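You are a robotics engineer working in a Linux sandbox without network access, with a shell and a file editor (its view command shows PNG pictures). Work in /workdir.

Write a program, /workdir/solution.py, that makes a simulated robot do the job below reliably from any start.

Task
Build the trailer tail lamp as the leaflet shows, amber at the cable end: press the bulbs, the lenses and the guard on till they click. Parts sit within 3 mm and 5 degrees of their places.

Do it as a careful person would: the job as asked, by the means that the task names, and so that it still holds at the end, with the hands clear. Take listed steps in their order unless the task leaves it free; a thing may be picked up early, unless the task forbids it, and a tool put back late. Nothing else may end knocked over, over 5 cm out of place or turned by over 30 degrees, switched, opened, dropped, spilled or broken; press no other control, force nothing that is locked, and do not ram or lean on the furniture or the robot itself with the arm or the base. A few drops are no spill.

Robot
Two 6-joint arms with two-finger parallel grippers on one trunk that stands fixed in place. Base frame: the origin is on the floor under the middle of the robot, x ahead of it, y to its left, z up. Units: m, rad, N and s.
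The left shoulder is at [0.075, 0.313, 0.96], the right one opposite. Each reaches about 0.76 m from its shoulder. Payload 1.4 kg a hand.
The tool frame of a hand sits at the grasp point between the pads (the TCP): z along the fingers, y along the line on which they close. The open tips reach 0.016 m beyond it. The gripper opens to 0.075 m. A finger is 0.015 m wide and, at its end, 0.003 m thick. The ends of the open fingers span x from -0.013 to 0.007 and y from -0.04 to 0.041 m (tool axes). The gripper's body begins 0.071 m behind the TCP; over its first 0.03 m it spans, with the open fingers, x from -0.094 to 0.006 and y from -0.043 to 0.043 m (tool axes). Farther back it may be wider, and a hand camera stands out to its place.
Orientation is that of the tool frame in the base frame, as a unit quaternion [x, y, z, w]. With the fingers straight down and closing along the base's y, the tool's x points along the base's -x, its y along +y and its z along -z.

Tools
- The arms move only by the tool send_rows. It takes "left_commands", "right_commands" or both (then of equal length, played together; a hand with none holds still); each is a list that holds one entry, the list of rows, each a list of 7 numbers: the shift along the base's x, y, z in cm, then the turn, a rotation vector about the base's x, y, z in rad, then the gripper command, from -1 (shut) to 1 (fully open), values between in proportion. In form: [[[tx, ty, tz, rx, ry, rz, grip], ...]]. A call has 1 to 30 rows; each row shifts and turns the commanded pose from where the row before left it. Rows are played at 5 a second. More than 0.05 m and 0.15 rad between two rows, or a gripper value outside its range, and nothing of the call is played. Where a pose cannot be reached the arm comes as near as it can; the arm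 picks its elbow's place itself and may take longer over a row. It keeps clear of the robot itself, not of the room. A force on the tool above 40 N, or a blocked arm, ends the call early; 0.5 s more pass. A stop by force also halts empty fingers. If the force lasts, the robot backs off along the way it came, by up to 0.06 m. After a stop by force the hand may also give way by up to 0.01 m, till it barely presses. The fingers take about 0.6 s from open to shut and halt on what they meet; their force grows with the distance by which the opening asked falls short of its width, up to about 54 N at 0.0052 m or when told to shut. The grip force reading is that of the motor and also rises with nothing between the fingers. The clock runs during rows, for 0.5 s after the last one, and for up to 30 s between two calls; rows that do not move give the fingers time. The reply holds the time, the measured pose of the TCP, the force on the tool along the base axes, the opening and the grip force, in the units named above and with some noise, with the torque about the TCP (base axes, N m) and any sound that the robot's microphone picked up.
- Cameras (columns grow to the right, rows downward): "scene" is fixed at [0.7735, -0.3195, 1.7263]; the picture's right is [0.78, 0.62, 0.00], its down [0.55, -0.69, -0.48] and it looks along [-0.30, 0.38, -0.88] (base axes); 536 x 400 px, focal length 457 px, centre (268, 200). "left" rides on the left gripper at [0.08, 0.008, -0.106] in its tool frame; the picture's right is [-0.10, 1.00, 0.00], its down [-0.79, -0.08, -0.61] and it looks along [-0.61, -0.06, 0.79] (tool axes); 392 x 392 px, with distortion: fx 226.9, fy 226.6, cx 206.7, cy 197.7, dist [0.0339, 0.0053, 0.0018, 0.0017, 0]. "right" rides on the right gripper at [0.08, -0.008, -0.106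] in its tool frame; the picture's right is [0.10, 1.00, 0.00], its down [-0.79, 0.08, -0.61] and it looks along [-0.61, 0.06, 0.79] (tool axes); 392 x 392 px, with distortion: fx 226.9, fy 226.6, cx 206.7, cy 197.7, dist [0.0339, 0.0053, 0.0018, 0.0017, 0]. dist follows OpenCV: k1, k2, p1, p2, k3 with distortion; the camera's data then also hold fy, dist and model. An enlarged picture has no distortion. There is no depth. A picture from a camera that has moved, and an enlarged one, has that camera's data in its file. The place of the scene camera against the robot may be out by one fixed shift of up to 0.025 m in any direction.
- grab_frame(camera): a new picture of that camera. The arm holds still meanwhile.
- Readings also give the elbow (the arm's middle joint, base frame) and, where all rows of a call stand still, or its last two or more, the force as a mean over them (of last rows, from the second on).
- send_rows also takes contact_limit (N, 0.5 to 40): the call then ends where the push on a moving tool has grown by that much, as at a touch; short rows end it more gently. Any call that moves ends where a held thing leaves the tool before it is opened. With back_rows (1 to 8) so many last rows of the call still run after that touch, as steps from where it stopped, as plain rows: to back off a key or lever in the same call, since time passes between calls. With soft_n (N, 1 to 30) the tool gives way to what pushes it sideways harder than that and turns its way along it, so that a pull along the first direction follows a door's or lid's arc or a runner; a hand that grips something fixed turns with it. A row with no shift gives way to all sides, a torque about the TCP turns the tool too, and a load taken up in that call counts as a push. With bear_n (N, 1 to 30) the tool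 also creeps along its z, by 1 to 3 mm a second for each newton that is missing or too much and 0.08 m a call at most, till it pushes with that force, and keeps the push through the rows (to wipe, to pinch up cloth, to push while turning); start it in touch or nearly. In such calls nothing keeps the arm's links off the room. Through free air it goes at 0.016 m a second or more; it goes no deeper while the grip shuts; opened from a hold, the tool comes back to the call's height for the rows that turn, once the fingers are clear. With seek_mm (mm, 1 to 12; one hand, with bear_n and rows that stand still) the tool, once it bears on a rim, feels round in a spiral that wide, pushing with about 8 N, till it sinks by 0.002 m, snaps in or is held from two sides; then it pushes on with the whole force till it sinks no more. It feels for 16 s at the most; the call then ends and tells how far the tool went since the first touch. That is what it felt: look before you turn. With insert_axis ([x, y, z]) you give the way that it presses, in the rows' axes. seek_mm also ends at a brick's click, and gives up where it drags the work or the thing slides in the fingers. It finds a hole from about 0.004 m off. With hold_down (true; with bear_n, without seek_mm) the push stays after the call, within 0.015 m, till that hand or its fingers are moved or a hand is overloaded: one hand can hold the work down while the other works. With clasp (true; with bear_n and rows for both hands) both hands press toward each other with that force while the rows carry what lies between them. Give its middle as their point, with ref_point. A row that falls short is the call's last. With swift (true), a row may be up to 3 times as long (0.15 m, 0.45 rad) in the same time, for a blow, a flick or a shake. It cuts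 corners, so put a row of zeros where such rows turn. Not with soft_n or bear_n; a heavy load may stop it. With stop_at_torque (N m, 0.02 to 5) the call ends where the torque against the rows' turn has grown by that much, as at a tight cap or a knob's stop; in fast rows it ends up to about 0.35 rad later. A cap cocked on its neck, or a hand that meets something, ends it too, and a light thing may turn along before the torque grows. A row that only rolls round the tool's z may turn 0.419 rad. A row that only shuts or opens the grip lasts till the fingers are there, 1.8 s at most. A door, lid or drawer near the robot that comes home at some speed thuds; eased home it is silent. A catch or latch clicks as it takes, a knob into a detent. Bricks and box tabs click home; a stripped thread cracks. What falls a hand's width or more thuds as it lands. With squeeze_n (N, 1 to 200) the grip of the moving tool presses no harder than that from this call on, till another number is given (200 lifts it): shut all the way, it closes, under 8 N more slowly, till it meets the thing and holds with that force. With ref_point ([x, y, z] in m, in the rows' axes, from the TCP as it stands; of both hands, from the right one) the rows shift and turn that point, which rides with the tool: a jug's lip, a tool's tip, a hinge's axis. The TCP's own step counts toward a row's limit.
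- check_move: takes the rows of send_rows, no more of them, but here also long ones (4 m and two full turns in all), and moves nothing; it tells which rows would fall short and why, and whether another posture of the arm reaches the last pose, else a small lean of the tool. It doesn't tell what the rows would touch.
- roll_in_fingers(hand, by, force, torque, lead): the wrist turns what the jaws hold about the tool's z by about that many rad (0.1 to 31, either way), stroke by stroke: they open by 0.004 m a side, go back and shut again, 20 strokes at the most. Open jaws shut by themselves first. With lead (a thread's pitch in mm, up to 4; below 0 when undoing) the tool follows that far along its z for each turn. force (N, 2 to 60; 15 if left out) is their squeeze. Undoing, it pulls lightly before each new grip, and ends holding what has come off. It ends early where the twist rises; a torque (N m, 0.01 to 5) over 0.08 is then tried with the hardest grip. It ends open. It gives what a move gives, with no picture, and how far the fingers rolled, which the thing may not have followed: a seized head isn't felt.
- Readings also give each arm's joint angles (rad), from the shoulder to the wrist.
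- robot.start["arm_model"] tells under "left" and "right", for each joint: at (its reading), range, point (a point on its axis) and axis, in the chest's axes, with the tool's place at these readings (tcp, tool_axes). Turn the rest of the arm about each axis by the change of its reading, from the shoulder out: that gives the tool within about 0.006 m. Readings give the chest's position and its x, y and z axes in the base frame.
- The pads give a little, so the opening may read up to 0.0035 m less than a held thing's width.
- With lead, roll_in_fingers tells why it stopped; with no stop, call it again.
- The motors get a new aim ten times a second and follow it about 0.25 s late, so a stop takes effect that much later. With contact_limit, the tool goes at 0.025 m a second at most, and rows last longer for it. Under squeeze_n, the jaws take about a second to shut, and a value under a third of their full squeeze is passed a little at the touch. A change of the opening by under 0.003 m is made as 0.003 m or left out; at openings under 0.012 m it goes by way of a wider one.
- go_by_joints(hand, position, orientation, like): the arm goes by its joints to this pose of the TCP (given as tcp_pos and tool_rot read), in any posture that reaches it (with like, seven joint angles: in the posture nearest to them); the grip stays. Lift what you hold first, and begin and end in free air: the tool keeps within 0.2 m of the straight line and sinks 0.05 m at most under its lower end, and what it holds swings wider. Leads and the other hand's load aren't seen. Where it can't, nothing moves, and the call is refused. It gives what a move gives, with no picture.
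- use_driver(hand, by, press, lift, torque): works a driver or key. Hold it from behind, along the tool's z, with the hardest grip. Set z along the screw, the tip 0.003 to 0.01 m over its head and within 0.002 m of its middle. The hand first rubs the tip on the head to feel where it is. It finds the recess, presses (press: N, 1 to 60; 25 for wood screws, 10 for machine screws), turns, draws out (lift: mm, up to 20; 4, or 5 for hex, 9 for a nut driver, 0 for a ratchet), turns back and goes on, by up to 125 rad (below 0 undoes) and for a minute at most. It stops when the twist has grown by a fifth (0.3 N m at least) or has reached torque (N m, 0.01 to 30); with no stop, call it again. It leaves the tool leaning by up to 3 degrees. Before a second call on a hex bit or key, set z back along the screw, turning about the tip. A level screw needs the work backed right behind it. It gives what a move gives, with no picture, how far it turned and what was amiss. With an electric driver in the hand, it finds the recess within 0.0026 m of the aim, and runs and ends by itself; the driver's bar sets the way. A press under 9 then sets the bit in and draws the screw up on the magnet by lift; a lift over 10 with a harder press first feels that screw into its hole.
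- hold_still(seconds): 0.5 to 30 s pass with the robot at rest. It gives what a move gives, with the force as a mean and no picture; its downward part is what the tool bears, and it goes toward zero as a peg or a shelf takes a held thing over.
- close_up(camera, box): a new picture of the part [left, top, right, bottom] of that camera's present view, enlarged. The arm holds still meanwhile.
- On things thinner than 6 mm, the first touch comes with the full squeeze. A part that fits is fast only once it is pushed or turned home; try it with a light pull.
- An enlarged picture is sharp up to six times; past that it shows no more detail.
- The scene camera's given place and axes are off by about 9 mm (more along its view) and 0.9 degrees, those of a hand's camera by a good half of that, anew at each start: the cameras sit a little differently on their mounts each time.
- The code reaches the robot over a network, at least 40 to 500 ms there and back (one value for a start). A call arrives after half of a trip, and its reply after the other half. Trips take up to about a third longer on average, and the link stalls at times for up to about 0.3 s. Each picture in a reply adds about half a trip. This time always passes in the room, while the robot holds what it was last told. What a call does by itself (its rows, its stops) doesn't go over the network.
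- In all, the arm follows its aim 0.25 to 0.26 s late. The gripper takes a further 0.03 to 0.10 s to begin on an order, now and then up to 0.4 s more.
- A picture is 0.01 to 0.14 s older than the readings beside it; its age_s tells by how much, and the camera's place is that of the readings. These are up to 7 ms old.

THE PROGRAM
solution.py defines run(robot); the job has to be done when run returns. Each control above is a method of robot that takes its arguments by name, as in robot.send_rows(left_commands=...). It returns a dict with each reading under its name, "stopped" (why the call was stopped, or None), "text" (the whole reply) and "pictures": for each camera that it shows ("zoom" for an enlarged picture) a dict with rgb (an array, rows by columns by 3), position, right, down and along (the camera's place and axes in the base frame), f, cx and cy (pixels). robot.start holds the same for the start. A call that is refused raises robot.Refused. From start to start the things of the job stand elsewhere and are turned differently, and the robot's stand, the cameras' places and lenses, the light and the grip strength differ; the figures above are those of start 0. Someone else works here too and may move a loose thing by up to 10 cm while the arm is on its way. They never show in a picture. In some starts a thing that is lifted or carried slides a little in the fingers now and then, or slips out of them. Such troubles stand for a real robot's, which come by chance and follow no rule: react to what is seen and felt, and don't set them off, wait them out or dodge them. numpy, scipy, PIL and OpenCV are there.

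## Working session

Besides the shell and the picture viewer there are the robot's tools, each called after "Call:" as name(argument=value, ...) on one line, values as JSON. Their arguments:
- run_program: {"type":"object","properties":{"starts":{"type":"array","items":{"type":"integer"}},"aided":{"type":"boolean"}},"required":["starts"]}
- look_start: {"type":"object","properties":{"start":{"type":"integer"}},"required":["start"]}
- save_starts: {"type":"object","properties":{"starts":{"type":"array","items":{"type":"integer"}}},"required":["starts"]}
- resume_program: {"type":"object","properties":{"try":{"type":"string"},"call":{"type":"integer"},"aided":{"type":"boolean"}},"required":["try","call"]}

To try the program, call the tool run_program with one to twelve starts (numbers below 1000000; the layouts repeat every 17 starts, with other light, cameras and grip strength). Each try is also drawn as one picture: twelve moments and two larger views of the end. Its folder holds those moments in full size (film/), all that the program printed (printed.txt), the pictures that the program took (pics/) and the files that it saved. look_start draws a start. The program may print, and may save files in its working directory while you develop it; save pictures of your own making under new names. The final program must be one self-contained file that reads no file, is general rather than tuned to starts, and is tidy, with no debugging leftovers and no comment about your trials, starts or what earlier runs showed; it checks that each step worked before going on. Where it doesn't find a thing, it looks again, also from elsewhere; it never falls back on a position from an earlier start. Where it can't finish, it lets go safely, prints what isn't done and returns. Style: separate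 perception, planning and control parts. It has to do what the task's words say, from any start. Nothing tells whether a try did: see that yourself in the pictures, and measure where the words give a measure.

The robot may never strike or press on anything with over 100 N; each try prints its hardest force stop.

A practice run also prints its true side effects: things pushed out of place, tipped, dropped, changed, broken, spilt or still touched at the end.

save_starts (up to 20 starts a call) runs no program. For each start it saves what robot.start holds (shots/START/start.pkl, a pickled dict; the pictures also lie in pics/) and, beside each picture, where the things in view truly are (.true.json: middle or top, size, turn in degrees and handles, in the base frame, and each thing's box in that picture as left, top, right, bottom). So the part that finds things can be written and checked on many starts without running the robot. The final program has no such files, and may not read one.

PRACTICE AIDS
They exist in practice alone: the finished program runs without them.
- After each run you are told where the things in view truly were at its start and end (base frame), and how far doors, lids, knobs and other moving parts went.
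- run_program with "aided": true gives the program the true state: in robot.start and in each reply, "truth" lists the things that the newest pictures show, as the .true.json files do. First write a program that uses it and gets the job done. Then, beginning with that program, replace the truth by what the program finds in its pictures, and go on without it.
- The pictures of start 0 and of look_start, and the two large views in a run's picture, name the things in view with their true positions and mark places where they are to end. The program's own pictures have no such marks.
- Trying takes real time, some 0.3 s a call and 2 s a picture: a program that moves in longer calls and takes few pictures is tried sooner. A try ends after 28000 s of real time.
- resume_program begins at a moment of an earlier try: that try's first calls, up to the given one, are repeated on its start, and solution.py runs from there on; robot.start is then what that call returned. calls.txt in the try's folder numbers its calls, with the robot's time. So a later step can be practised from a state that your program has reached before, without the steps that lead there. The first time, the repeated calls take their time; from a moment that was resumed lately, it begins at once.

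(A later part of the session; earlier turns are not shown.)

```bash
cd /workdir; cat src/p3c_parts.py src/p5b_scout.py
```

```text
def lying(height, tilt, count):
    """The poses of a round part on its side, with its origin at this height."""
    return pose(rot_z(circle(count)) @ rot_y(-tilt), UP * height)


def upside_down(height):
    return pose(rot_y(np.pi), [UP * height])


class Reflector(Shape):
    """Its origin is in the middle of its foot."""
    name, middle, size = "reflector", (0, 0, 0.011), 0.026
    RADIUS, HEIGHT = 0.023, 0.022
    least_quality = 0.5
    solids = [Solid.round([(RADIUS, 0), (RADIUS, HEIGHT)])]
    plans = [Rim(0.022, HEIGHT), Plan.spot(RADIUS, 0.016, METAL)]
    falls = (upside_down(HEIGHT), lying(RADIUS, np.pi / 2, 24))

    def outline(self, eye):
        hole, rim, foot = ring(0.0114, 0.001, 24), ring(self.RADIUS, self.HEIGHT, 48), ring(self.RADIUS, 0, 32)
        sides = silhouette([(self.RADIUS, 0), (self.RADIUS, self.HEIGHT)], eye, 0.002)
        sides = sides[(np.abs(sides[:, 5]) > 0.9) & (abs(unit(eye)[2]) < 0.55)]
        if eye[2] < 0:
            return np.r_[foot, hole, facing(rim, eye), sides]
        if eye[2] < self.HEIGHT + 0.003:
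            return np.r_[facing(foot, eye), facing(rim, eye), sides]
        through = hole[:, :3] + (eye - hole[:, :3]) * self.HEIGHT / eye[2]
        return np.r_[rim, ring(0.0211, self.HEIGHT, 48), facing(foot, eye), hole[np.hypot(*through.T[:2]) < 0.02], sides]


class Lens(Shape):
    """Its origin is in the middle of its foot."""
    name, middle, size = "lens", (0, 0, 0.023), 0.036
    RADIUS, HEIGHT = 0.028, 0.046
    PROFILE = [(0.028, 0), (0.028, 0.0296), (0.0269, 0.0344), (0.0238, 0.0402), (0.0179, 0.046)]
    contrast = 0.015
    solids = [Solid.round(PROFILE)]
    plans = [Plan.spot(0.03, 0.024, colour) for colour in (ORANGE, PAPER)]
    falls = (upside_down(HEIGHT), lying(RADIUS, np.pi / 2, 24))

    def outline(self, eye):
        end = ring(*self.PROFILE[-1], 32) if eye[2] > self.HEIGHT else facing(ring(*self.PROFILE[0], 32), eye)
        return np.r_[silhouette(self.PROFILE, eye, 0.002), end]

    def edge_doubt(self, points):
        return 0.0003


class Bulb(Shape):
    """Its origin is in the middle of its globe; z runs from the cap to the crown."""
    name, middle, size = "bulb", (0, 0, 0), 0.029
    RADIUS, FOOT, NECK, LEAN = 0.012, -0.028, -0.0108, np.radians(79)
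    CAP = [(0.0035, FOOT), (0.00725, -0.0249), (0.00725, NECK)]
    GLOBE = [(0.00725, NECK), (0.0114, -0.0032), (0.012, 0.001), (0.0112, 0.0063), (0.008, 0.0103), (0.004, 0.012)]
    height_doubt, least_quality, feet = 0.0005, 0.62, ((0, 0, FOOT),)
    solids = [Solid.round(CAP), Solid.round(GLOBE)]
    plans = [Plan.spot(0.012, 0.021, colour) for colour in (ORANGE, PAPER)]
    rests = (pose(at=UP * (Block.HOLE_FLOOR - FOOT)), *lying(RADIUS, LEAN, 24))
    falls = (lying(RADIUS, np.radians(112), 24), lying(RADIUS, np.radians(135), 24))    # with the cap up on an edge

    def outline(self, eye):
        """The cap is also seen through the glass."""
        globe, collar = silhouette(self.GLOBE, eye, 0.001), facing(ring(*self.CAP[-1], 32), eye, 0.3)
        return np.r_[unhidden(globe[globe[:, 2] > self.NECK + 0.001], self.solids[:1], eye),
                     silhouette(self.CAP, eye, 0.0008), unhidden(collar, self.solids[1:], eye)]

    def edge_doubt(self, points):
        return 0.0004 * (points[:, 2] > self.NECK + 0.0005)


class Guard(Shape):
    """Its origin is on the bench under its middle; x runs along it."""
    name, middle, size = "guard", (0, 0, 0.057), 0.16
    HEIGHT, END = 0.062, 0.146
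    feet = ((-END, 0, 0), (END, 0, 0))
    yaws, guesses, least_quality = circle(120)[:60], 4, 0.66
    solids = ([Solid.box((x - 0.0025, x + 0.0025), (-0.022, 0.022), (0, 0.062)) for x in (-0.146, 0.146)]
              + [Solid.box((-0.146, 0.146), (s * 0.019, s * 0.022), (0.052, 0.062)) for s in (-1, 1)]
              + [Solid.box((x - 0.003, x + 0.003), (-0.019, 0.019), (0.052, 0.062)) for x in (-0.068, 0, 0.068)])
    bulk = [Solid.box((x, x + 0.033), (-0.022, 0.022), (0, 0.062)) for x in np.linspace(-0.1485, 0.1155, 9)]
    plans = [Plan((0.16, 0.036), HEIGHT - 0.003, 0.0025,
                  [((-0.146, 0.146), (y - 0.002, y + 0.002), METAL) for y in (-0.0205, 0.0205)]
                  + [((x - 0.003, x + 0.003), (-0.022, 0.022), METAL) for x in (-0.146, -0.068, 0, 0.068, 0.146)])]

    def outline(self, eye):
        top = self.HEIGHT - 0.0003
        edges = [line((-0.143, y, top), (0.143, y, top), 36) for y in (-0.022, -0.019, 0.019, 0.022)]
        edges += [line((x + dx, -0.019, top), (x + dx, 0.019, top), 8) for x in (-0.068, 0, 0.068) for dx in (-0.003, 0.003)]
        for x in (-self.END, self.END):
            near = x + 0.0025 * np.sign(eye[0] - x)
            edges += [line((x + dx, -0.022, top), (x + dx, 0.022, top), 8) for dx in (-0.0025, 0.0025)]
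            edges += [line((near, y, 0), (near, y, 0.052), 6) for y in (-0.022, 0.022)]
            edges.append(line((near, -0.022, 0), (near, 0.022, 0), 6))
        return unhidden(np.concatenate(edges), self.solids, eye)


HOUSING, BLOCK, LEAFLET = Housing(), Block(), Leaflet()
REFLECTOR, LENS, BULB, GUARD = Reflector(), Lens(), Bulb(), Guard()



# ======================================================================================================
# Control, 2: getting about, and looking
# ======================================================================================================

class Scout:
    """Takes one arm at a time about the bench, and keeps track of what stands where."""

    def __init__(self, robot):
        self.robot, self.bench = robot, Bench()
        self.arms = {side: Arm(robot, side) for side in SIDES}
        self.planner = Planner(self.bench, {side: arm.model for side, arm in self.arms.items()})
        self.lookouts = []      # the places from which the bench has been searched
        self.overlooked = None  # the housing's pose, if it has just been found anew
        self.scene_pose = given_pose(robot.start["pictures"]["scene"])
        self.scene_credit = 0   # how many more false alarms the scene camera may raise; none till it is located

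    def travel(self, arm, goal):
        """Takes an arm to a posture, with the other one parked."""
        for other in self.arms.values():
            if other is not arm:
                self.park(other)
        self.move(arm, goal)

    def park(self, arm):
        if joint_distance(arm.q, PARKED[arm.side]) > 0.15:
            self.move(arm, PARKED[arm.side])

    def move(self, arm, goal):
        waypoints = [goal]
        if self.bench.housing:
            waypoints = route(self.planner.relief(), arm.model, arm.q, goal, arm.width, arm.load_points)
        if waypoints is None:
            raise Setback(f"there is no free way for the {arm.side} arm")
        arm.follow(waypoints)

    def trunk_solids(self, arm):
        return [solid.placed(arm.model.foot) for solid in TRUNK]

    def robot_solids(self, but=None):
        return self.trunk_solids(but or self.arms["left"]) + [solid for arm in self.arms.values() if arm is not but
                                                              for solid in arm_solids(arm.model, arm.q)]

    def scene_view(self, picture):
        view = View(picture)
        view.locate(self.scene_pose @ inverse(given_pose(self.robot.start["pictures"]["scene"])) @ view.given)
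        return view

    def overview(self):
        """The scene camera's whole view, with both arms out of it."""
        for arm in self.arms.values():
            self.park(arm)
        return self.scene_view(mosaic(self.robot, "scene", 3))

    def survey(self):
        """Finds the housing, and whatever else the scene camera shows."""
        view = self.overview()
        fit = find_housing(view, (0.45, 0), 0.55)
        if fit is None:
            return self.sweep_for_housing()
        self.bench.move_housing(fit.pose)
        correction = self.bench.housing.pose @ inverse(fit.pose)
        self.scene_pose, self.scene_credit = correction @ self.scene_pose, 4
        view.locate(correction @ view.pose)
        self.bench.search(view, self.bench.housing.middle, 0.62, self.robot_solids())

    def guard_has_moved(self, arm):
        """Checks on the guard, which is tall and easily upset, if the hand is near it. In doubt, it is sought anew."""
        bench, posture = self.bench, arm.q
        guard = next((part for part in bench.parts_near(arm.tcp[:3, 3], 0.24) if part.shape is GUARD), None)
        if guard is None or not self.scene_credit:
            return False
        whole, solids = self.scene_view(self.robot.start["pictures"]["scene"]), self.robot_solids() + bench.solids(but=[guard])
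        if whole.shows(apply(guard.pose, GUARD.points), solids).mean() < 0.25:
            return False
        view = self.scene_view(close_up(self.robot, "scene", whole, guard.middle, 0.17))
        starts = spun(guard.pose, guard.middle, np.linspace(-0.04, 0.04, 3))
        if best_fit(view, GUARD, starts, 0.015, [0.01] * 3 + [0.02, 0.02, 0.1], solids).support > 0.62:
            return False
        view = self.overview()
        bench.lose(guard)
        bench.search(view, guard.middle, 0.2, self.robot_solids())
        self.hunt([GUARD], most_looks=4)
        if not any(np.abs(apply(inverse(guard.pose) @ found.pose, GUARD.feet)[:, 1]).max() < 0.012
                   and gap(found.pose, guard.pose)[0] < 0.015 for found in bench.stock(GUARD)):
            return True
        self.scene_credit -= 1
        self.travel(arm, posture)
        return False

    def sweep_for_housing(self):
        """Looks for the housing with each hand in turn, high above the bench."""
        for azimuth, arm in itertools.product((0.0, -0.6, 0.6), self.arms.values()):
            self.travel(arm, np.r_[azimuth, PARKED[arm.side][1:]])
            fit = find_housing(arm.fine_view(), ARM_FOOT[arm.side] + rot_z(azimuth) @ (0.4, 0, 0), 0.35)
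            if fit:
                return self.bench.move_housing(fit.pose)
        raise Setback("the housing was not found")

    def overlook_housing(self, arm):
        """Finds the housing anew, from high above it: the view and the fit."""
        housing, used = self.bench.housing, []
        points = apply(housing.pose, [(x, 0, 0.02) for x in np.linspace(-0.2, 0.16, 7)])
        for _ in range(3):
            choice = self.planner.viewpoint(points, np.array([1, 1, 1, 2, 1, 1, 1]), [arm.side], used)
            if choice:
                self.travel(arm, choice[1])
                view = arm.fine_view()
                fit = find_housing(view, housing.middle, 0.2, self.bench.mounted(), [housing.pose])
                if fit:
                    return view, fit
                used.append(view.eye)
        raise Setback(f"the {arm.side} hand does not see the housing")

    def calibrate(self, arm):
        """Learns where an arm's hand and camera truly are, from pictures of the housing."""
        model, bench = arm.model, self.bench
        others = [other.model for other in self.arms.values() if other is not arm]
        model.forget()
        model.share_trunk(others[0])
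        known, (view, fit) = bench.housing.pose, self.overlook_housing(arm)
        if gap(fit.pose, known)[0] > 0.07:
            bench.move_housing(fit.pose)
        housing = bench.housing.pose
        model.learn(view.q, housing, view.from_world @ fit.pose, fit.covariance)
        for q in self.planner.sighting_postures(arm.side, arm.q, 10):
            self.travel(arm, q)
            view = arm.view()
            fit = best_fit(view, HOUSING, housing @ pose(rot_z(np.linspace(-0.08, 0.08, 5))), 0.03,
                           [0.02] * 3 + [0.08] * 3, bench.solids(but=[bench.housing]))
            if fit.support > 0.5:
                model.learn(view.q, housing, view.from_world @ fit.pose, fit.covariance)
        if model.agreeing() < 7:
            bench.move_housing(known)
            raise Setback(f"the {arm.side} hand's pictures of the housing disagree")
        model.ready = True
        if not others[0].ready:
            others[0].share_trunk(model)

    def hunt(self, shapes, most_looks=14):
        """Looks about, mostly with the hands' cameras, till nothing of these shapes is missing."""
        for count in range(most_looks):
            missing = [shape for shape, _ in self.bench.missing() if shape in shapes and (shape is not LEAFLET or count < 3)]
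            if not missing:
                break
            if count == 4:
                self.bench.search(self.overview(), self.bench.housing.middle, 0.62, self.robot_solids())
                continue
            chances = self.planner.chances(dict.fromkeys(missing))
            choice = self.planner.viewpoint(SEARCH_GRID, chances, used=self.lookouts[-8:])
            if choice:
                side, q, middle = choice
                arm = self.arms[side]
                if not arm.model.ready:
                    self.calibrate(arm)
                self.travel(arm, q)
                view = arm.fine_view()
                self.bench.search(view, middle, 0.35, self.robot_solids(but=arm))
                self.lookouts.append(view.eye)
            self.bench.looks += 0.2 * (chances > 0.5 * chances.max())

    def look_at_housing(self, arm):
        """The housing's pose as this hand sees it from where it is; None if it had to go and find it anew.

        If it has just been found anew and is still not made out from here, that find has to do.
        """
        bench = self.bench
        solids = bench.solids(but=[bench.housing])
        if arm.load:
            solids += Thing(arm.load.part.shape, arm.tcp @ inverse(arm.load.tcp)).solids
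        fit = best_fit(arm.view(), HOUSING, [bench.housing.pose], 0.012, [0.005] * 3 + [0.02] * 3, solids)
        seen = fit.pose if fit.support > 0.45 else self.overlooked
        self.overlooked = self.overlook_housing(arm)[1].pose if seen is None else None
        bench.move_housing(self.overlooked if seen is None else seen)
        return seen

    def is_hidden(self, arm, part):
        """Whether the trunk or another thing stands between a hand's camera and a part."""
        points, eye = part.middle + 0.01 * CORNERS, arm.model.camera(arm.q)[:3, 3]
        return np.any([solid.hides(points, eye) for solid in self.trunk_solids(arm) + self.bench.solids(but=[part])], 0).mean() > 0.5

    def look_at(self, arm, part, reach=0.018):
        """A part's pose and colour as this hand sees them, near where it is known to be; None if it is not there."""
        def fit_near(m):
            starts = spun(m, apply(m, shape.middle), np.unique(np.linspace(-swing, swing, 7)))
            return best_fit(view, shape, starts, reach, spread, solids, 0.0007, 0.04)

        shape, lying = part.shape, abs(part.pose[2, 2]) < 0.9
        view = arm.close_view(part.middle, 1.2 * shape.size + reach)
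        swing = 0.08 if shape is GUARD else 0.6 * lying
        spread = (0.008, 0.008, min(0.0025, 3 * shape.height_doubt), 0.01, 0.01, 0.1)
        solids = self.trunk_solids(arm)[:1] + self.bench.solids(but=[part])
        fit = fit_near(part.pose)
        if fit.quality < 0.8 and shape is not GUARD:    # it may point another way, or be nearer or farther
            nearer = np.outer((-0.012, -0.006, 0.006, 0.012), unit((view.eye - part.middle) * (1, 1, 0)))
            others = spun(part.pose, part.middle, circle(6)[1:]) if lying else shifted(part.pose, nearer)
            other = max(map(fit_near, others), key=lambda each: each.quality)
            fit = other if other.quality > fit.quality + 0.03 else fit
        if fit.quality < 0.55 and fit.support < 0.6:
            return None
        return Thing(shape, fit.pose, colour_of(view, shape, fit.pose))

    def look_in_hand(self, arm):
        """Measures how the load sits between the fingers. Once that is known, only a plain change counts."""
        load, tcp, solids = arm.load, arm.tcp, self.bench.solids()
        shape, expected = load.part.shape, tcp @ inverse(load.tcp)
        view = arm.close_view(apply(expected, shape.middle), 1.2 * shape.size + 0.008)
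        jaws, play = (tcp, 0.0004) if load.firm else (None, 0.003)
        if load.firm:       # its middle is midway between the pads
            expected = shifted(expected, -apply(inverse(load.tcp), shape.middle)[1] * tcp[:3, 1])
        fit = best_fit(view, shape, [expected], 0, [0.0015, min(play, 0.0015), 0.0015] + [0.03] * 3, solids, 0.0007, 0, jaws)
        if fit.support < 0.8:
            slides = [pose(rot_y(turn), (0, 0, depth)) for depth in (-0.004, 0, 0.005) for turn in np.linspace(-0.3, 0.3, 5)]
            starts = tcp @ np.array(slides) @ inverse(tcp) @ expected
            slid = best_fit(view, shape, starts, 0.008, [0.003, play, 0.003] + [0.06] * 3, solids, 0.0007, 0.1, jaws)
            fit = slid if slid.support > fit.support + 0.12 else fit
        changed = fit.support > 0.65 and outline_shift(view, shape, fit.pose, expected, solids) > 0.0005
        if changed or fit.support > 0.5 and not load.measured:
            load.tcp, load.measured = inverse(fit.pose) @ tcp, True
        if np.greater(gap(load.tcp, load.hold.tcp), (0.005, 0.15)).any():
            load.hold = Hold(load.tcp, load.hold.width, load.hold.opening)
```

```bash
cd /workdir; cat src/p5c_fitter.py src/p6_job.py
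```

```text
# ======================================================================================================
# Control, 3: handling the parts
# ======================================================================================================

class Fitter:
    """Brings one part after the other to its seat. Each step ends early if what it sees calls for a new plan."""
    MOST_STEPS, MOST_REPEATS = 50, 10
    NUDGES = (0, 0, 0.0012, -0.0012, 0.0022, -0.0022)   # of the aim, towards the camera's side, after each refusal
    APPROACH = 0.028        # the height above a grip at which the hand is lined up

    def __init__(self, scout):
        self.scout, self.bench, self.planner = scout, scout.bench, scout.planner
        self.move = None        # the last one begun
        self.placed = None      # the part that is on its seat but not yet known to be home
        self.clicks = 0         # how many had been heard when it went in
        self.refusals = 0       # how often the present part would not go in
        self.replans = 0        # how often a plan was given up since the fingers last shut or opened

    @property
    def carrier(self):
        return next((arm for arm in self.scout.arms.values() if arm.load), None)

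    def fit(self, shape, colour, x):
        """Fits a part at x along the housing; tells whether it is home."""
        method, setbacks, doubts, self.refusals = METHODS[shape], Counter(), 0, 0
        seat, release = pose(at=(x, 0, method.seat)), pose(at=(x, 0, method.release))
        for _ in range(self.MOST_STEPS):
            try:
                arm = self.carrier
                if arm and (arm.load.part.shape, arm.load.part.colour) != (shape, colour):
                    self.set_aside(arm)
                elif arm:
                    self.deliver(arm, seat, release)
                elif self.placed is None:
                    self.fetch(shape, colour, release)
                    doubts = 0
                elif doubts >= 2:
                    self.take_back()
                else:
                    home = self.press(seat) if method.presses else self.inspect(seat)
                    if home:
                        self.placed = None
                        return True
                    doubts += home is not None
            except Setback as setback:
                self.recover(setback)
                setbacks[str(setback)] += 1
                if max(setbacks.values()) >= self.MOST_REPEATS:
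                    break
        return False

    def recover(self, setback):
        print("Setback:", setback)
        arm = self.carrier
        if arm and arm.width < arm.load.hold.width - 0.004 and (arm.load.part.shape is not BULB or arm.width < 0.019):
            arm.load.part.pose = arm.tcp @ inverse(arm.load.tcp)
            self.bench.lose(arm.load.part)
            arm.load = None
            arm.open(FULL_OPENING / 2)
        elif self.move:
            self.planner.failures.append((self.move.side, self.move.tcp))
            for part in self.bench.parts_near(self.move.tcp[:3, 3], 0.17) if isinstance(setback, Blocked) else []:
                self.bench.lose(part)
        self.move = None

    def strayed(self, planned, found, distance, angle):
        """Whether a pose is too far from its plan. The more plans were given up, the more is put up with."""
        too_far = np.greater(gap(planned, found), np.multiply((distance, angle), max(1, self.replans / 2))).any()
        self.replans += too_far
        return too_far

    def hover(self, move):
        """Takes the move's arm to its place above the work; None if it had to be calibrated instead."""
        arm = self.scout.arms[move.side]
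        if not arm.model.ready:
            return self.scout.calibrate(arm)
        self.move = move
        self.scout.travel(arm, arm.model.joints(lifted(arm.model, move.tcp, RISE)))
        if self.scout.guard_has_moved(arm):
            self.move = None
            raise Setback("the guard has been moved")
        return arm

    def fetch(self, shape, colour, release):
        """Takes a part of this kind; or, if none can be had as it stands, does something about that."""
        bench, planner = self.bench, self.planner
        shapes = [part.shape for part in bench.lost]
        if not bench.stock(shape, colour) or shape in shapes:
            self.scout.hunt([shape, BLOCK] if shape is BULB else [shape])
        if bench.searches < 8:
            self.scout.hunt(shapes + [BLOCK] * (BULB in shapes), most_looks=6)
        parts = bench.stock(shape, colour)
        choice = planner.fetch(parts, bench.housing.pose @ release) if parts else None
        dragging = shape is LENS and (choice is None or choice[1].cost > Planner.RELAY + 2) and planner.drag(parts)
        if dragging:
            return self.drag(*dragging)
        choice = choice or planner.clear_away(parts)
        if choice is None:
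            for part in parts:
                bench.lose(part, refuted=True)
            raise Setback(f"no {shape.name} for this place can be taken")
        part, move = choice
        arm = self.hover(move)
        if arm:
            arm.open(move.hold.opening)
            tcp = self.line_up(arm, part, move, 0.001)
            if tcp is not None:
                self.grasp(arm, part, move.hold, tcp)

    def line_up(self, arm, part, move, tolerance):
        """Brings the hand above a part, by eye. Gives its working pose; None if the plan no longer fits."""
        planned, aim = part.pose, None
        for _ in range(4):
            if self.scout.is_hidden(arm, part):
                break
            seen = self.scout.look_at(arm, part)
            if seen is None or seen.colour != part.colour:
                return self.bench.lose(part, refuted=seen is None)
            part.pose = at_rest(part.shape, seen.pose)
            if self.strayed(planned, part.pose, 0.006, 0.12):
                return None
            tcp = seen.pose @ inverse(planned) @ move.tcp
            if aim is not None and gap(tcp, aim)[0] < 1.5 * tolerance:
                return tcp
            aim = tcp
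            arm.settle(aim, self.APPROACH, FINGERTIPS, tolerance)
        if aim is None:
            raise Setback(f"the {part.shape.name} is hidden from this side")
        return aim

    def drag(self, lens, move, shift):
        """Draws a lens nearer, a little at a time, for as long as it is seen to follow the fingers."""
        arm = self.hover(move)
        if arm is None:
            return
        arm.shut(40)
        tcp = self.line_up(arm, lens, move, 0.0025)
        if tcp is None:
            return
        arm.glide(tcp, self.APPROACH, -0.003, step=0.003)
        for _ in range(3):
            arm.drag(tcp, shift / 3)
            tcp, before = shifted(tcp, shift / 3), lens.pose
            lens.pose = shifted(before, shift / 6)
            seen = self.scout.look_at(arm, lens, 0.02)
            lens.pose = at_rest(LENS, seen.pose) if seen else lens.pose
            follows = seen is not None and gap(lens.pose, before)[0] > 0.007
            if not follows:
                break
        arm.glide(tcp, 0, RISE)
        self.replans = 0
        if not follows:
            raise Setback("the lens does not follow the fingers")

    def grasp(self, arm, part, held, tcp):
        method, self.replans = METHODS[part.shape], 0
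        sideways, above = arm.lower(tcp, self.APPROACH, 0, FINGERTIPS)
        if sideways < (0.005 if part.shape is LENS else 0.003) and above < 0.003:
            arm.send([shifted(arm.command, 0.004 * UP)])
            arm.shut(6 if part.shape is BULB and held not in method.holds else method.squeeze)
            if (0.02 if part.shape is BULB else held.width - 0.004) < arm.width < held.width + 0.003:
                self.bench.loose.remove(part)
                arm.load = Load(part, held, held.tcp @ inverse(tcp) @ arm.tcp, held in method.holds)
            else:
                arm.open(held.opening)
        arm.glide(tcp, 0.004, RISE)
        if arm.load is None:
            raise (Blocked if above > 0.008 else Setback)(f"the fingers missed the {part.shape.name}")
        self.scout.look_in_hand(arm)

    def deliver(self, arm, seat, release):
        load, goal = arm.load, self.bench.housing.pose @ release
        if arm.width < 0.003:
            raise Setback(f"the {load.part.shape.name} is no longer in the hand")
        put = self.planner.put(arm.side, load.part, load.hold, goal)
        if not load.firm or put.cost > Planner.RELAY + 2:
            relay = self.planner.lay_down(arm.side, load.part, load.hold, goal)
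            if relay:
                return self.lay_down(relay)
        if put.cost < np.inf and load.refusals < 4:
            return self.insert(put, seat)
        self.set_aside(arm)

    def set_aside(self, arm):
        move = self.planner.set_aside(arm.side, arm.load.part, arm.load.hold)
        if move is None:
            raise Setback(f"there is no place to put the {arm.load.part.shape.name}")
        self.lay_down(move)

    def let_go(self, arm, tcp, may_lift=False):
        """Opens the hand and takes it up from a working pose. Fingers that are too low could open against a rim."""
        arm.relax()
        height = 0.0
        while may_lift and height < 0.02 and arm.miss(tcp, FINGERTIPS)[1] < -0.001:
            arm.glide(tcp, height, height + 0.003)
            height += 0.003
        arm.open(arm.load.hold.opening if arm.miss(tcp, FINGERTIPS)[1] > -0.0025 else arm.width + 0.005)
        arm.load, self.replans = None, 0
        arm.glide(tcp, max(height, 0.004), RISE)

    def lay_down(self, move):
        arm = self.hover(move)
        self.scout.look_in_hand(arm)
        part, tcp = arm.load.part, move.part @ arm.load.tcp
        if self.strayed(move.tcp, tcp, 0.006, 0.2):
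            return
        arm.settle(tcp, 0.015, FINGERTIPS, 0.002)
        if arm.lower(tcp, 0.015, -0.001, FINGERTIPS)[1] > 0.01:
            arm.glide(tcp, 0.004, RISE)
            raise Blocked(f"the place for the {part.shape.name} is taken")
        part.pose = at_rest(part.shape, move.part)
        self.bench.loose.append(part)
        self.let_go(arm, tcp)

    def insert(self, move, seat):
        place = inverse(self.bench.housing.pose) @ move.part
        arm = self.hover(move)
        housing = self.scout.look_at_housing(arm)
        if housing is None:
            return
        load, shape, aim = arm.load, arm.load.part.shape, None
        method, nudge = METHODS[shape], self.NUDGES[self.refusals % len(self.NUDGES)]
        goal = shifted(housing @ place, nudge * unit(move.tcp[:3, 0] * (1, 1, 0)))
        entry = method.entry - method.release
        for _ in range(3):
            self.scout.look_in_hand(arm)
            tcp, feet = goal @ load.tcp, apply(inverse(load.tcp), shape.feet)
            if self.strayed(move.tcp, tcp, 0.01, 0.2):
                return
            if aim is not None and np.abs(apply(aim, feet) - apply(tcp, feet))[:, :2].max() < 0.0012:
                break
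            aim = tcp
            arm.settle(tcp, entry, feet, 0.0012 if shape is GUARD else 0.0007)
        self.clicks = self.heard()
        entered = arm.lower(aim, entry, 0, apply(inverse(aim) @ goal, shape.feet), 0.003)[1] < 0.0025
        if entered:
            self.scout.look_in_hand(arm)
            entered = arm.miss(goal @ load.tcp, apply(inverse(load.tcp), shape.feet))[0] < 0.005
        if not entered and self.heard() == self.clicks:
            self.refusals, load.refusals, load.measured = self.refusals + 1, load.refusals + 1, False
            arm.glide(aim, 0, RISE)
            raise Setback(f"the {shape.name} did not go into its seat")
        self.placed, load.part.pose = load.part, self.bench.housing.pose @ seat
        self.bench.fitted.append((load.part, seat))
        self.let_go(arm, aim, may_lift=self.heard() == self.clicks)

    def heard(self):
        return sum(arm.clicks for arm in self.scout.arms.values())

    def inspect(self, seat):
        """Whether the placed part is seen to sit on its seat; None if the housing had to be found anew."""
        arm = self.scout.arms[self.move.side] if self.move else next(a for a in self.scout.arms.values() if a.model.ready)
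        housing = self.scout.look_at_housing(arm)
        if housing is None:
            return None
        seen = self.scout.look_at(arm, self.placed, 0.008)
        return seen is not None and gap(seen.pose, housing @ seat)[0] < 0.005

    def press(self, seat):
        """Presses on the placed part with shut fingers. Whether it clicked; None if nothing was pressed."""
        if self.heard() > self.clicks:
            return True
        move = self.planner.press(self.placed)
        if move is None:
            raise Setback(f"no hand can press the {self.placed.shape.name}")
        place = inverse(self.bench.housing.pose) @ move.tcp
        arm = self.hover(move)
        housing = arm and self.scout.look_at_housing(arm)
        if housing is None:
            return None
        tcp = housing @ place
        arm.shut(40)
        arm.settle(tcp, 0.014, FINGERTIPS, 0.0008)
        arm.glide(tcp, 0.014, -0.003, step=0.003)
        arm.push(tcp, apply(inverse(move.hold.tcp), UP * self.placed.shape.solids[-1].high[2]))
        arm.glide(tcp, 0, RISE, step=0.008)
        return self.heard() > self.clicks

    def take_back(self):
        """Counts a part that will not go home as loose again, to be taken and put anew."""
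        self.bench.fitted.pop()
        self.bench.loose.append(self.placed)
        self.placed = None

    def finish(self):
        """Lays down what is still held and takes both hands clear."""
        for _ in range(4):
            if self.carrier:
                self.set_aside(self.carrier)
        for arm in self.scout.arms.values():
            self.scout.park(arm)


# ======================================================================================================
# The job
# ======================================================================================================

# The leaflet's steps, each with its parts' colours and places from the cable end on.
STEPS = [(REFLECTOR, [("", x) for x in Housing.WELLS]),
         (BULB, list(zip(("amber", "clear", "clear", "clear"), Housing.WELLS))),
         (LENS, list(zip(("amber", "red", "red", "clear"), Housing.WELLS))),
         (GUARD, [("", 0.0)])]


def persist(step, tries=3):
    """Takes a step till it meets no setback; tells whether it came to that."""
    for _ in range(tries):
        try:
            step()
            return True
        except Setback as setback:
            print("Setback:", setback)
    return False


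def run(robot):
    scout = Scout(robot)
    fitter = Fitter(scout)
    to_do = [(shape, colour, x) for shape, parts in STEPS for colour, x in parts]
    if persist(scout.survey):
        for arm in sorted(scout.arms.values(), key=lambda arm: flat_distance(ARM_FOOT[arm.side], scout.bench.housing.middle)):
            persist(lambda: scout.calibrate(arm), tries=2)
        persist(lambda: scout.hunt([shape for shape, _ in STOCK]))
        while to_do and fitter.fit(*to_do[0]):
            to_do.pop(0)
    persist(fitter.finish)
    if to_do:
        print("Not done:", ", ".join(f"{colour} {shape.name}".strip() for shape, colour, _ in to_do))
    else:
        print("The lamp is built.")
```

```bash
cd /workdir; cat src/p4b_planner.py
```

```text
# ======================================================================================================
# Planning, 2: how each part is held, and how it gets to its seat
# ======================================================================================================

@dataclass(frozen=True, eq=False)
class Hold:
    tcp: np.ndarray     # in the part's frame
    width: float        # of the part between the pads
    opening: float      # of the jaws, as they come and go
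    cost: float = 0.0


def hold(span, height, tilt, along, depth, cost=0.0, lean=np.eye(3)):
    """The hold in which the part's axis, at this height, lies at (along, 0, depth) in the tool frame."""
    tcp = pose(lean @ hand_rot(0, np.radians(tilt)), UP * height) @ pose(at=(-along, 0, -depth))
    return Hold(tcp, *span, cost + min(0.6, 0.2 * ((tilt - 15) / 30) ** 2))


def tip_middle(tilt):
    """Where across the pads to take a thing, so that a leaning hand's lower corner does not reach far below it."""
    return np.interp(tilt, (-30, 0, 30), (-0.007, -0.002, 0.002))


def presses(top, lean=np.eye(3)):
    return [hold((0, 0), top, tilt, 0.005 if tilt < 10 else 0.0065, 0.016, 0.015 * tilt, lean) for tilt in (8, 18, 30, 42)]


def around_cap(globe_hold, slack):
    """A hold on a bulb's globe, widened and centred so that the fingers also pass by its cap."""
    cap = np.concatenate([ring(np.interp(z, *np.transpose(Bulb.CAP)[::-1]), z, 16)[:, :3]
                          for z in np.linspace(Bulb.FOOT, Bulb.NECK, 12)])
    x, y, z = apply(inverse(globe_hold.tcp), cap).T
    beside = (z < FINGER[0, 0]) & (x < FINGER_FRONT) & (x > np.interp(-z, -FINGER[:, 0], FINGER[:, 1]))
    low, high = y[beside].min(initial=-Bulb.RADIUS), y[beside].max(initial=Bulb.RADIUS)
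    return Hold(globe_hold.tcp @ pose(at=(0, (low + high) / 2, 0)), high - low, high - low + slack,
                globe_hold.cost + min(1.5, 150 * (high - low - 2 * Bulb.RADIUS)))


def bulb_holds():
    """Holds on the globe. The steep ones take a lying bulb at one lean of the hand and stand it up at the other."""
    holds = [hold((0.024, 0.034), 0, tilt, -0.004 if tilt > 0 else 0, 0.011, 0.03 * abs(skew) + 0.4 * (tilt < -20),
                  rot_x(np.radians(skew)))
             for tilt in (-35, -31, -27, -12, 0, 15, 30, 45, 50, 55, 62) for skew in (-22, -11, 0, 11, 22)]
    return [each for each in holds if around_cap(each, 0).width < 0.028]


def lying_bulb_holds():
    """Holds for a bulb that lies in a tight place: askew or from end to end, at the pads' edge, with little slack."""
    for tilt, along in itertools.product((-30, -20, -10, 5, 25, 45), (-0.008, -0.003, 0.003)):
        sine, cosine = np.sin(np.radians(tilt)), np.cos(np.radians(tilt))
        depth = FINGER[0, 0] - (0.0085 - max((FINGER_FRONT - along) * sine, (FINGER[0, 1] - along) * sine)) / cosine
        for azimuth, (slack, price) in itertools.product(circle(32), ((0.01, 0), (0.006, 0.8))) if depth < 0.0135 else ():
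            cost = price + 0.5 * (along != -0.003) + 1.7 * abs(np.sin(azimuth))
            yield around_cap(hold((0, 0), 0, tilt, along, depth, cost, rot_y(Bulb.LEAN) @ rot_z(azimuth)), slack)


ACROSS = rot_z(np.pi / 2)
TILTS = (-35, -28, -20, -10, 0, 12, 22, 32, 42, 50, 56)
SIDEWAYS = (-150, -135, -120, -90, -65, 65, 90, 120, 135, 150, 180)
# The guard is taken by its middle crossbar, with the fingers midway between its rails.
GUARD_HOLDS = ((-10, -0.0066, 0.0105), (0, -0.006, 0.0095), (10, -0.004, 0.011), (20, -0.0024, 0.012),
               (30, -0.001, 0.012), (35, 0, 0.0118), (40, 0.001, 0.0115), (45, 0.0021, 0.0108), (50, 0.0033, 0.01),
               (54, 0.0039, 0.009), (58, 0.0045, 0.0078))
# A lens that is too far for any hold is drawn nearer by its top; the hand reaches farthest when it lies on its side.
# The finger has to lie flat on the lens or hook over its far edge: the mere tip would slide.
DRAGS = [Hold(pose(hand_rot(0, np.radians(tilt)) @ rot_z(roll * np.pi / 2), (beyond, 0, Lens.HEIGHT))
              @ pose(at=(0.003, 0.003 * roll, -FINGER[0, 0])), 0, 0, 200 * max(0, 0.012 - beyond))
         for tilt, beyond in ((55, 0.025), (62, 0.025), *itertools.product((68, 72, 76), (0.012, 0.006, 0))) for roll in (-1, 1)]


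@dataclass(frozen=True, eq=False)
class Method:
    """How a kind of part is fitted. Heights are those of its origin in the housing's frame."""
    seat: float
    release: float      # where it is let go
    entry: float        # where it is lined up, just clear of its seat's rim
    squeeze: float
    holds: list
    spare_holds: list   # only good for laying it down elsewhere
    presses: list       # the shut fingers on its top
    turns: np.ndarray   # about its own axis, that make no difference


METHODS = {
    REFLECTOR: Method(0.018, 0.029, 0.039, 20, [hold((0.046, 0.059), 0.0185, tilt, tip_middle(tilt), 0.01) for tilt in TILTS],
                      [hold((0.046, 0.059), 0.011, tilt, -0.002, 0.01) for tilt in SIDEWAYS], [], circle(72)),
    BULB: Method(0.046, 0.054, 0.065, 15, bulb_holds(), list(lying_bulb_holds()), presses(Bulb.RADIUS), circle(72)),
    LENS: Method(0.022, 0.025, 0.045, 25,
                 [hold((0.056, 0.07), 0.026, tilt, tip_middle(tilt) / 2, 0.007) for tilt in TILTS]
                 + [hold((0.054, 0.07), 0.036, 59, -0.004, 0.008, 1)],
                 [hold((0.056, 0.07), 0.02, tilt, -0.002, 0.007) for tilt in SIDEWAYS], presses(Lens.HEIGHT), circle(72)),
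    GUARD: Method(0.018, 0.021, 0.038, 40, [hold((0.006, 0.024), 0.057, *place, lean=ACROSS) for place in GUARD_HOLDS],
                  [], presses(Guard.HEIGHT, ACROSS), circle(2))}


@dataclass
class Move:
    """A way for one arm to meet a part: the part's pose, turned about its own axis to suit, and the hold."""
    cost: float
    side: str
    part: np.ndarray
    hold: Hold

    @property
    def tcp(self):
        return self.part @ self.hold.tcp


def cheapest(moves):
    return min((move for move in moves if move.cost < np.inf), key=lambda move: move.cost, default=None)


class Planner:
    RELAY = 2.5     # the cost of setting a part down and taking it anew

    def __init__(self, bench, models):
        self.bench, self.models = bench, models
        self.failures = []      # hand poses that did not work

    def relief(self, but=()):
        return Relief(self.bench.bulk(but) + ([] if self.bench.stock(LEAFLET) else self.leaflet_room()))

    def behind_housing(self):
        """The housing's frame, turned so that y runs away from the robot."""
        housing = self.bench.housing.pose
        return housing @ pose(rot_z(0 if housing[:2, 1] @ housing[:2, 3] > 0 else np.pi))

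    def leaflet_room(self):
        """The places behind the housing in which the leaflet may stand, for as long as it has not been seen."""
        places = self.behind_housing() @ pose(at=[(x, y, 0) for x in (-0.2, 0, 0.2) for y in (0.15, 0.25)])
        seen = np.reshape([thing.middle for thing in self.bench.loose], (-1, 3))
        return [LEAFLET.solids[0].placed(m) for m in places if (LEAFLET.solids[0].distance(apply(inverse(m), seen)) > 0.04).all()]

    def penalty(self, side, tcp):
        """What it costs to use an arm that is not calibrated, or hand poses like those that have failed."""
        cost = 0.0 if self.models[side].ready else 3.0
        for failed_side, failed in self.failures:
            distance, angle = gap(tcp, failed)
            cost = cost + (failed_side == side) * (distance < 0.04) * np.maximum(0, 1.2 - 2 * angle)
        return cost

    def options(self, side, relief, method, holds, poses):
        """For each pose of a part (all lying alike) and each hold: the least cost, and the part's pose turned to suit."""
        turns = pose(rot_z(method.turns))
        grips = turns @ np.array([each.tcp for each in holds])[:, None]
        widths = np.array([each.opening for each in holds])
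        first = poses[0] @ grips
        lowest = apply(first, finger_points(widths[:, None], (0.016,)))[..., 2].min(-1)
        h, t = np.nonzero((lowest > BENCH_Z + 0.002) & (first[..., 2, 2] < -0.3) & (np.abs(first[..., 2, 1]) < 0.45))
        table = np.full((len(poses), *grips.shape[:2]), np.inf)
        for row, m in zip(table, poses):
            tcp = m @ grips[h, t]
            row[h, t] = working_cost(relief, self.models[side], tcp, widths[h]) + 2 * np.abs(tcp[:, 2, 1]) + self.penalty(side, tcp)
        return table.min(2), poses[:, None] @ turns[table.argmin(2)]

    def transfers(self, relief, method, poses, seat):
        """For each arm, pose of the part and hold: the cost of taking it and putting it straight on its seat."""
        costs = {}
        for side in SIDES:
            put = self.options(side, relief, method, method.holds, seat[None])[0][0]
            useful = np.nonzero(put < np.inf)[0]
            costs[side] = np.full((len(poses), len(put)), np.inf)
            if len(useful):
                holds = [method.holds[k] for k in useful]
                costs[side][:, useful] = (self.options(side, relief, method, holds, poses)[0]
                                          + put[useful] + [each.cost for each in holds])
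        return costs

    def free_spots(self, relief, count=14):
        """Free places among the things, spread evenly, from the one nearest to the housing on."""
        centre = self.bench.housing.pose[:3, 3]
        points = centre + np.array([*itertools.product(*[np.arange(-0.45, 0.45, 0.02)] * 2, [0.0])])
        points = points[(self.bench.beyond_ground(points) < -0.01) & (relief.headroom(points[:, None], 0.06) > -0.001)]
        away = np.linalg.norm(points - centre, axis=1)
        spots = []
        while len(points) and len(spots) < count:
            spots.append(points[away.argmin()])
            apart = np.linalg.norm(points - spots[-1], axis=1) > 0.08
            points, away = points[apart], away[apart]
        return spots

    def relays(self, relief, part, seat):
        """Ways to lay a part down, as stacks of poses that lie alike, each with the cost of going on to its seat."""
        method, spots = METHODS[part.shape], self.free_spots(relief)
        if part.shape is BULB:
            ways = [BULB.rests[1::2]]
        else:
            ways = [part.shape.rests] + ([part.shape.falls[1][::3]] if part.pose[2, 2] < -0.5 else [])
        for rests in ways if spots and part.shape is not GUARD else []:
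            poses = (pose(at=spots)[:, None] @ np.array(rests)).reshape(-1, 4, 4)
            onward = np.min([costs.min(1) for costs in self.transfers(relief, method, poses, seat).values()], axis=0)
            onward += self.RELAY + 2 * gap(poses, seat)[0]
            if (onward < np.inf).any():
                yield poses[onward < np.inf], onward[onward < np.inf]

    def fetch(self, parts, seat):
        """The part that is easiest to bring to a seat, and the move that takes it; None if there is none."""
        method, choices = METHODS[parts[0].shape], []
        reliefs = [self.relief(but=[part]) for part in parts]
        for part, relief in zip(parts, reliefs):
            for side, costs in self.transfers(relief, method, part.pose[None], seat).items():
                choices.append((costs.min(), part, relief, side, method.holds[costs.argmin()]))
        if min(choice[0] for choice in choices) > self.RELAY + 2:
            relays = list(self.relays(self.relief(), parts[0], seat))
            for (part, relief), side in itertools.product(zip(parts, reliefs), SIDES):
                holds = method.holds + method.spare_holds
                take = self.options(side, relief, method, holds, part.pose[None])[0][0] + [each.cost for each in holds]
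                easiest = [k for k in np.argsort(take)[:8] if take[k] < np.inf]
                holds = [holds[k] for k in easiest]
                for poses, onward in relays if holds else []:
                    costs = (self.options(side, relief, method, holds, poses)[0] + onward[:, None]).min(0) + take[easiest]
                    choices.append((costs.min(), part, relief, side, holds[costs.argmin()]))
        cost, part, relief, side, chosen = min(choices, key=lambda choice: choice[0])
        if cost == np.inf:
            return None
        turned_part = self.options(side, relief, method, [chosen], part.pose[None])[1][0, 0]
        return part, Move(cost, side, turned_part, chosen)

    def drag(self, lenses):
        """A far lens, the move that sets shut fingers on it, and the shift that draws it nearer; None if there is none."""
        choices = []
        for lens, side, swerve in itertools.product(lenses, SIDES, (0, -0.5, 0.5)):
            way = (ARM_FOOT[side] - lens.middle) * (1, 1, 0)
            if np.linalg.norm(way) < 0.68 or lens.pose[2, 2] < 0.9:
                continue
            relief, shift = self.relief(but=[lens]), rot_z(swerve) @ unit(way) * 0.06
            if relief.headroom(lens.pose[:3, 3] + np.outer((0.5, 1), shift), Lens.RADIUS + 0.006) > -0.001:
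                for m, each in itertools.product(pose(rot_z(heading(-way) + np.linspace(-0.6, 0.6, 7)), lens.pose[:3, 3]), DRAGS):
                    tcp = shifted(m @ each.tcp, np.outer((0, 0.5, 1), shift))
                    cost = working_cost(relief, self.models[side], tcp, np.zeros(3)).max() + self.penalty(side, tcp[0])
                    choices.append((lens, Move(cost + each.cost + abs(swerve), side, m, each), shift))
        return min((choice for choice in choices if choice[1].cost < np.inf), key=lambda choice: choice[1].cost, default=None)

    def meet(self, part, holds, but=()):
        """The easiest move that meets a part in one of these holds; None if there is none."""
        relief, moves = self.relief(but=[part, *but]), []
        for side in SIDES:
            costs, poses = self.options(side, relief, METHODS[part.shape], holds, part.pose[None])
            moves += [Move(cost + each.cost, side, m, each) for cost, m, each in zip(costs[0], poses[0], holds)]
        return cheapest(moves)

    def clear_away(self, parts):
        """A neighbour that keeps the hands from one of the parts, and the move that takes it; None if there is none."""
        def take(part, but=()):
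            return self.meet(part, METHODS[part.shape].holds + METHODS[part.shape].spare_holds, but)

        for part in parts:
            for other in self.bench.parts_near(part.middle, 0.1) if take(part) is None else []:
                move = other not in parts and take(part, but=[other]) and take(other)
                if move:
                    return other, move
        return None

    def put(self, side, part, held, seat):
        """The move that puts a held part on its seat. If need be, the fingers may come to touch what is round it."""
        costs, poses = self.options(side, self.relief(), METHODS[part.shape], [held], shifted(seat, np.outer((0, 0.0035), UP)))
        costs = costs[:, 0] + (0, 1.5)
        return Move(costs.min(), side, pose(poses[costs.argmin(), 0, :3, :3], seat[:3, 3]), held)

    def lay_down(self, side, part, held, seat):
        """The move that lays a held part where it is best taken anew; None if there is none."""
        method, relief, moves = METHODS[part.shape], self.relief(), []
        for poses, onward in self.relays(relief, part, seat):
            costs, turned_poses = self.options(side, relief, method, [held], poses)
            costs = costs[:, 0] + onward
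            moves.append(Move(costs.min(), side, turned_poses[costs.argmin(), 0], held))
        return cheapest(moves)

    def set_aside(self, side, part, held):
        """The move that lets a held part go just over the bench, as nearly at rest as the hold allows; None if there is none."""
        relief, points = self.relief(), part.shape.points
        poses = pose(hand_rot(circle(36)[:, None], np.radians(TILTS)).reshape(-1, 3, 3) @ held.tcp[:3, :3].T)
        lowest = apply(poses, points)[..., 2].min(1)
        drop = np.maximum(0, lowest + 0.003 - finger_ends(poses @ held.tcp, held.opening)[..., 2].min(1))
        lean = np.abs(np.arccos(np.clip(poses[:, 2, 2], -1, 1)) - np.arccos(part.shape.rests[-1][2, 2]))
        moves = []
        for spot in [*self.free_spots(relief), part.pose[:3, 3]]:
            placed = shifted(poses, (*spot[:2], BENCH_Z) + np.outer(drop - lowest, UP))
            costs = working_cost(relief, self.models[side], placed @ held.tcp, np.full(len(poses), held.opening))
            for margin, price in ((0.004, np.inf), (0.012, 4), (0.03, 2), (0.05, 1)):
                costs[relief.headroom(apply(placed, points), margin) < -0.001] += price
            costs += 10 * lean + 300 * drop + self.penalty(side, placed @ held.tcp)
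            costs += 200 * np.maximum(0, self.bench.beyond_ground(apply(placed, points)).max(1) - 0.03)
            moves.append(Move(costs.min(), side, placed[costs.argmin()], held))
        return cheapest(moves)

    def press(self, part):
        """The move that sets shut fingers on a part's top; None if there is none."""
        return self.meet(part, METHODS[part.shape].presses)

    def chances(self, shapes):
        """How likely it is that a missing thing of one of these shapes is at each point of the search grid."""
        bench, chances = self.bench, 0
        for shape in shapes:
            hints, spread = [thing.middle for thing in bench.lost if thing.shape is shape], 0.07
            if not hints and shape in (LEAFLET, GUARD, BLOCK, BULB):
                hints = [apply(self.behind_housing(), (0, {LEAFLET: 0.25, GUARD: 0.11}.get(shape, -0.11), 0))]
                spread = 0.1
            elif not hints:
                hints, spread = [thing.middle for thing in [bench.housing, *bench.stock(shape)]], 0.13
            prior = np.exp(-np.linalg.norm(SEARCH_GRID[:, None] - hints, axis=2).min(1) / spread)
            chances = chances + prior / prior.sum()
        free = Relief(bench.solids(but=bench.stock(GUARD))).headroom(SEARCH_GRID[:, None], 0.01) > -0.03
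        return chances * free * 0.1 ** bench.looks

    def viewpoint(self, points, weights, sides=SIDES, used=()):
        """The arm and the posture that see most of some weighted points, unlike the camera places already used.

        Also the middle of what is looked at. None if there is no such posture.
        """
        near = np.linalg.norm(points[:, None] - points, axis=2) < 0.11
        near = near[(near @ weights).argmax()]
        middle, relief, choices = np.average(points[near], 0, weights[near]), self.relief(), []
        for side in sides:
            model = self.models[side]
            for q in viewpoints(relief, model, middle, np.array([0.26, 0.32, 0.38, 0.45])):
                camera = model.camera(q)
                worth = weights @ clearness(camera, points, [solid.placed(model.foot) for solid in TRUNK[:1]])
                worth *= 0.5 ** sum(np.linalg.norm(camera[:3, 3] - eye) < 0.1 for eye in used)
                choices.append((worth * (1 if model.ready else 0.2), side, q))
        return (*max(choices, key=lambda choice: choice[0])[1:], middle) if choices else None

    def sighting_postures(self, side, start, count):
        """Postures, as unlike as can be, from which the housing is seen; in the order of a short tour from start."""
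        relief, model = self.relief(), self.models[side]
        points = apply(self.bench.housing.pose, [(x, 0, 0.03) for x in (-0.07, 0, 0.07)])
        pool = np.concatenate([viewpoints(relief, model, point, np.array([0.2, 0.24, 0.28])) for point in points])
        chosen = [start]
        for _ in range(min(count, len(pool))):
            apart = np.linalg.norm((pool[:, None] - chosen) * (1.5, 1.2, 1, 1, 1, 0.7), axis=2).min(1)
            chosen.append(pool[apart.argmax()])
        tour = [chosen.pop(0)]
        while chosen:
            tour.append(chosen.pop(np.linalg.norm(np.array(chosen) - tour[-1], axis=1).argmin()))
        return tour[1:]
```

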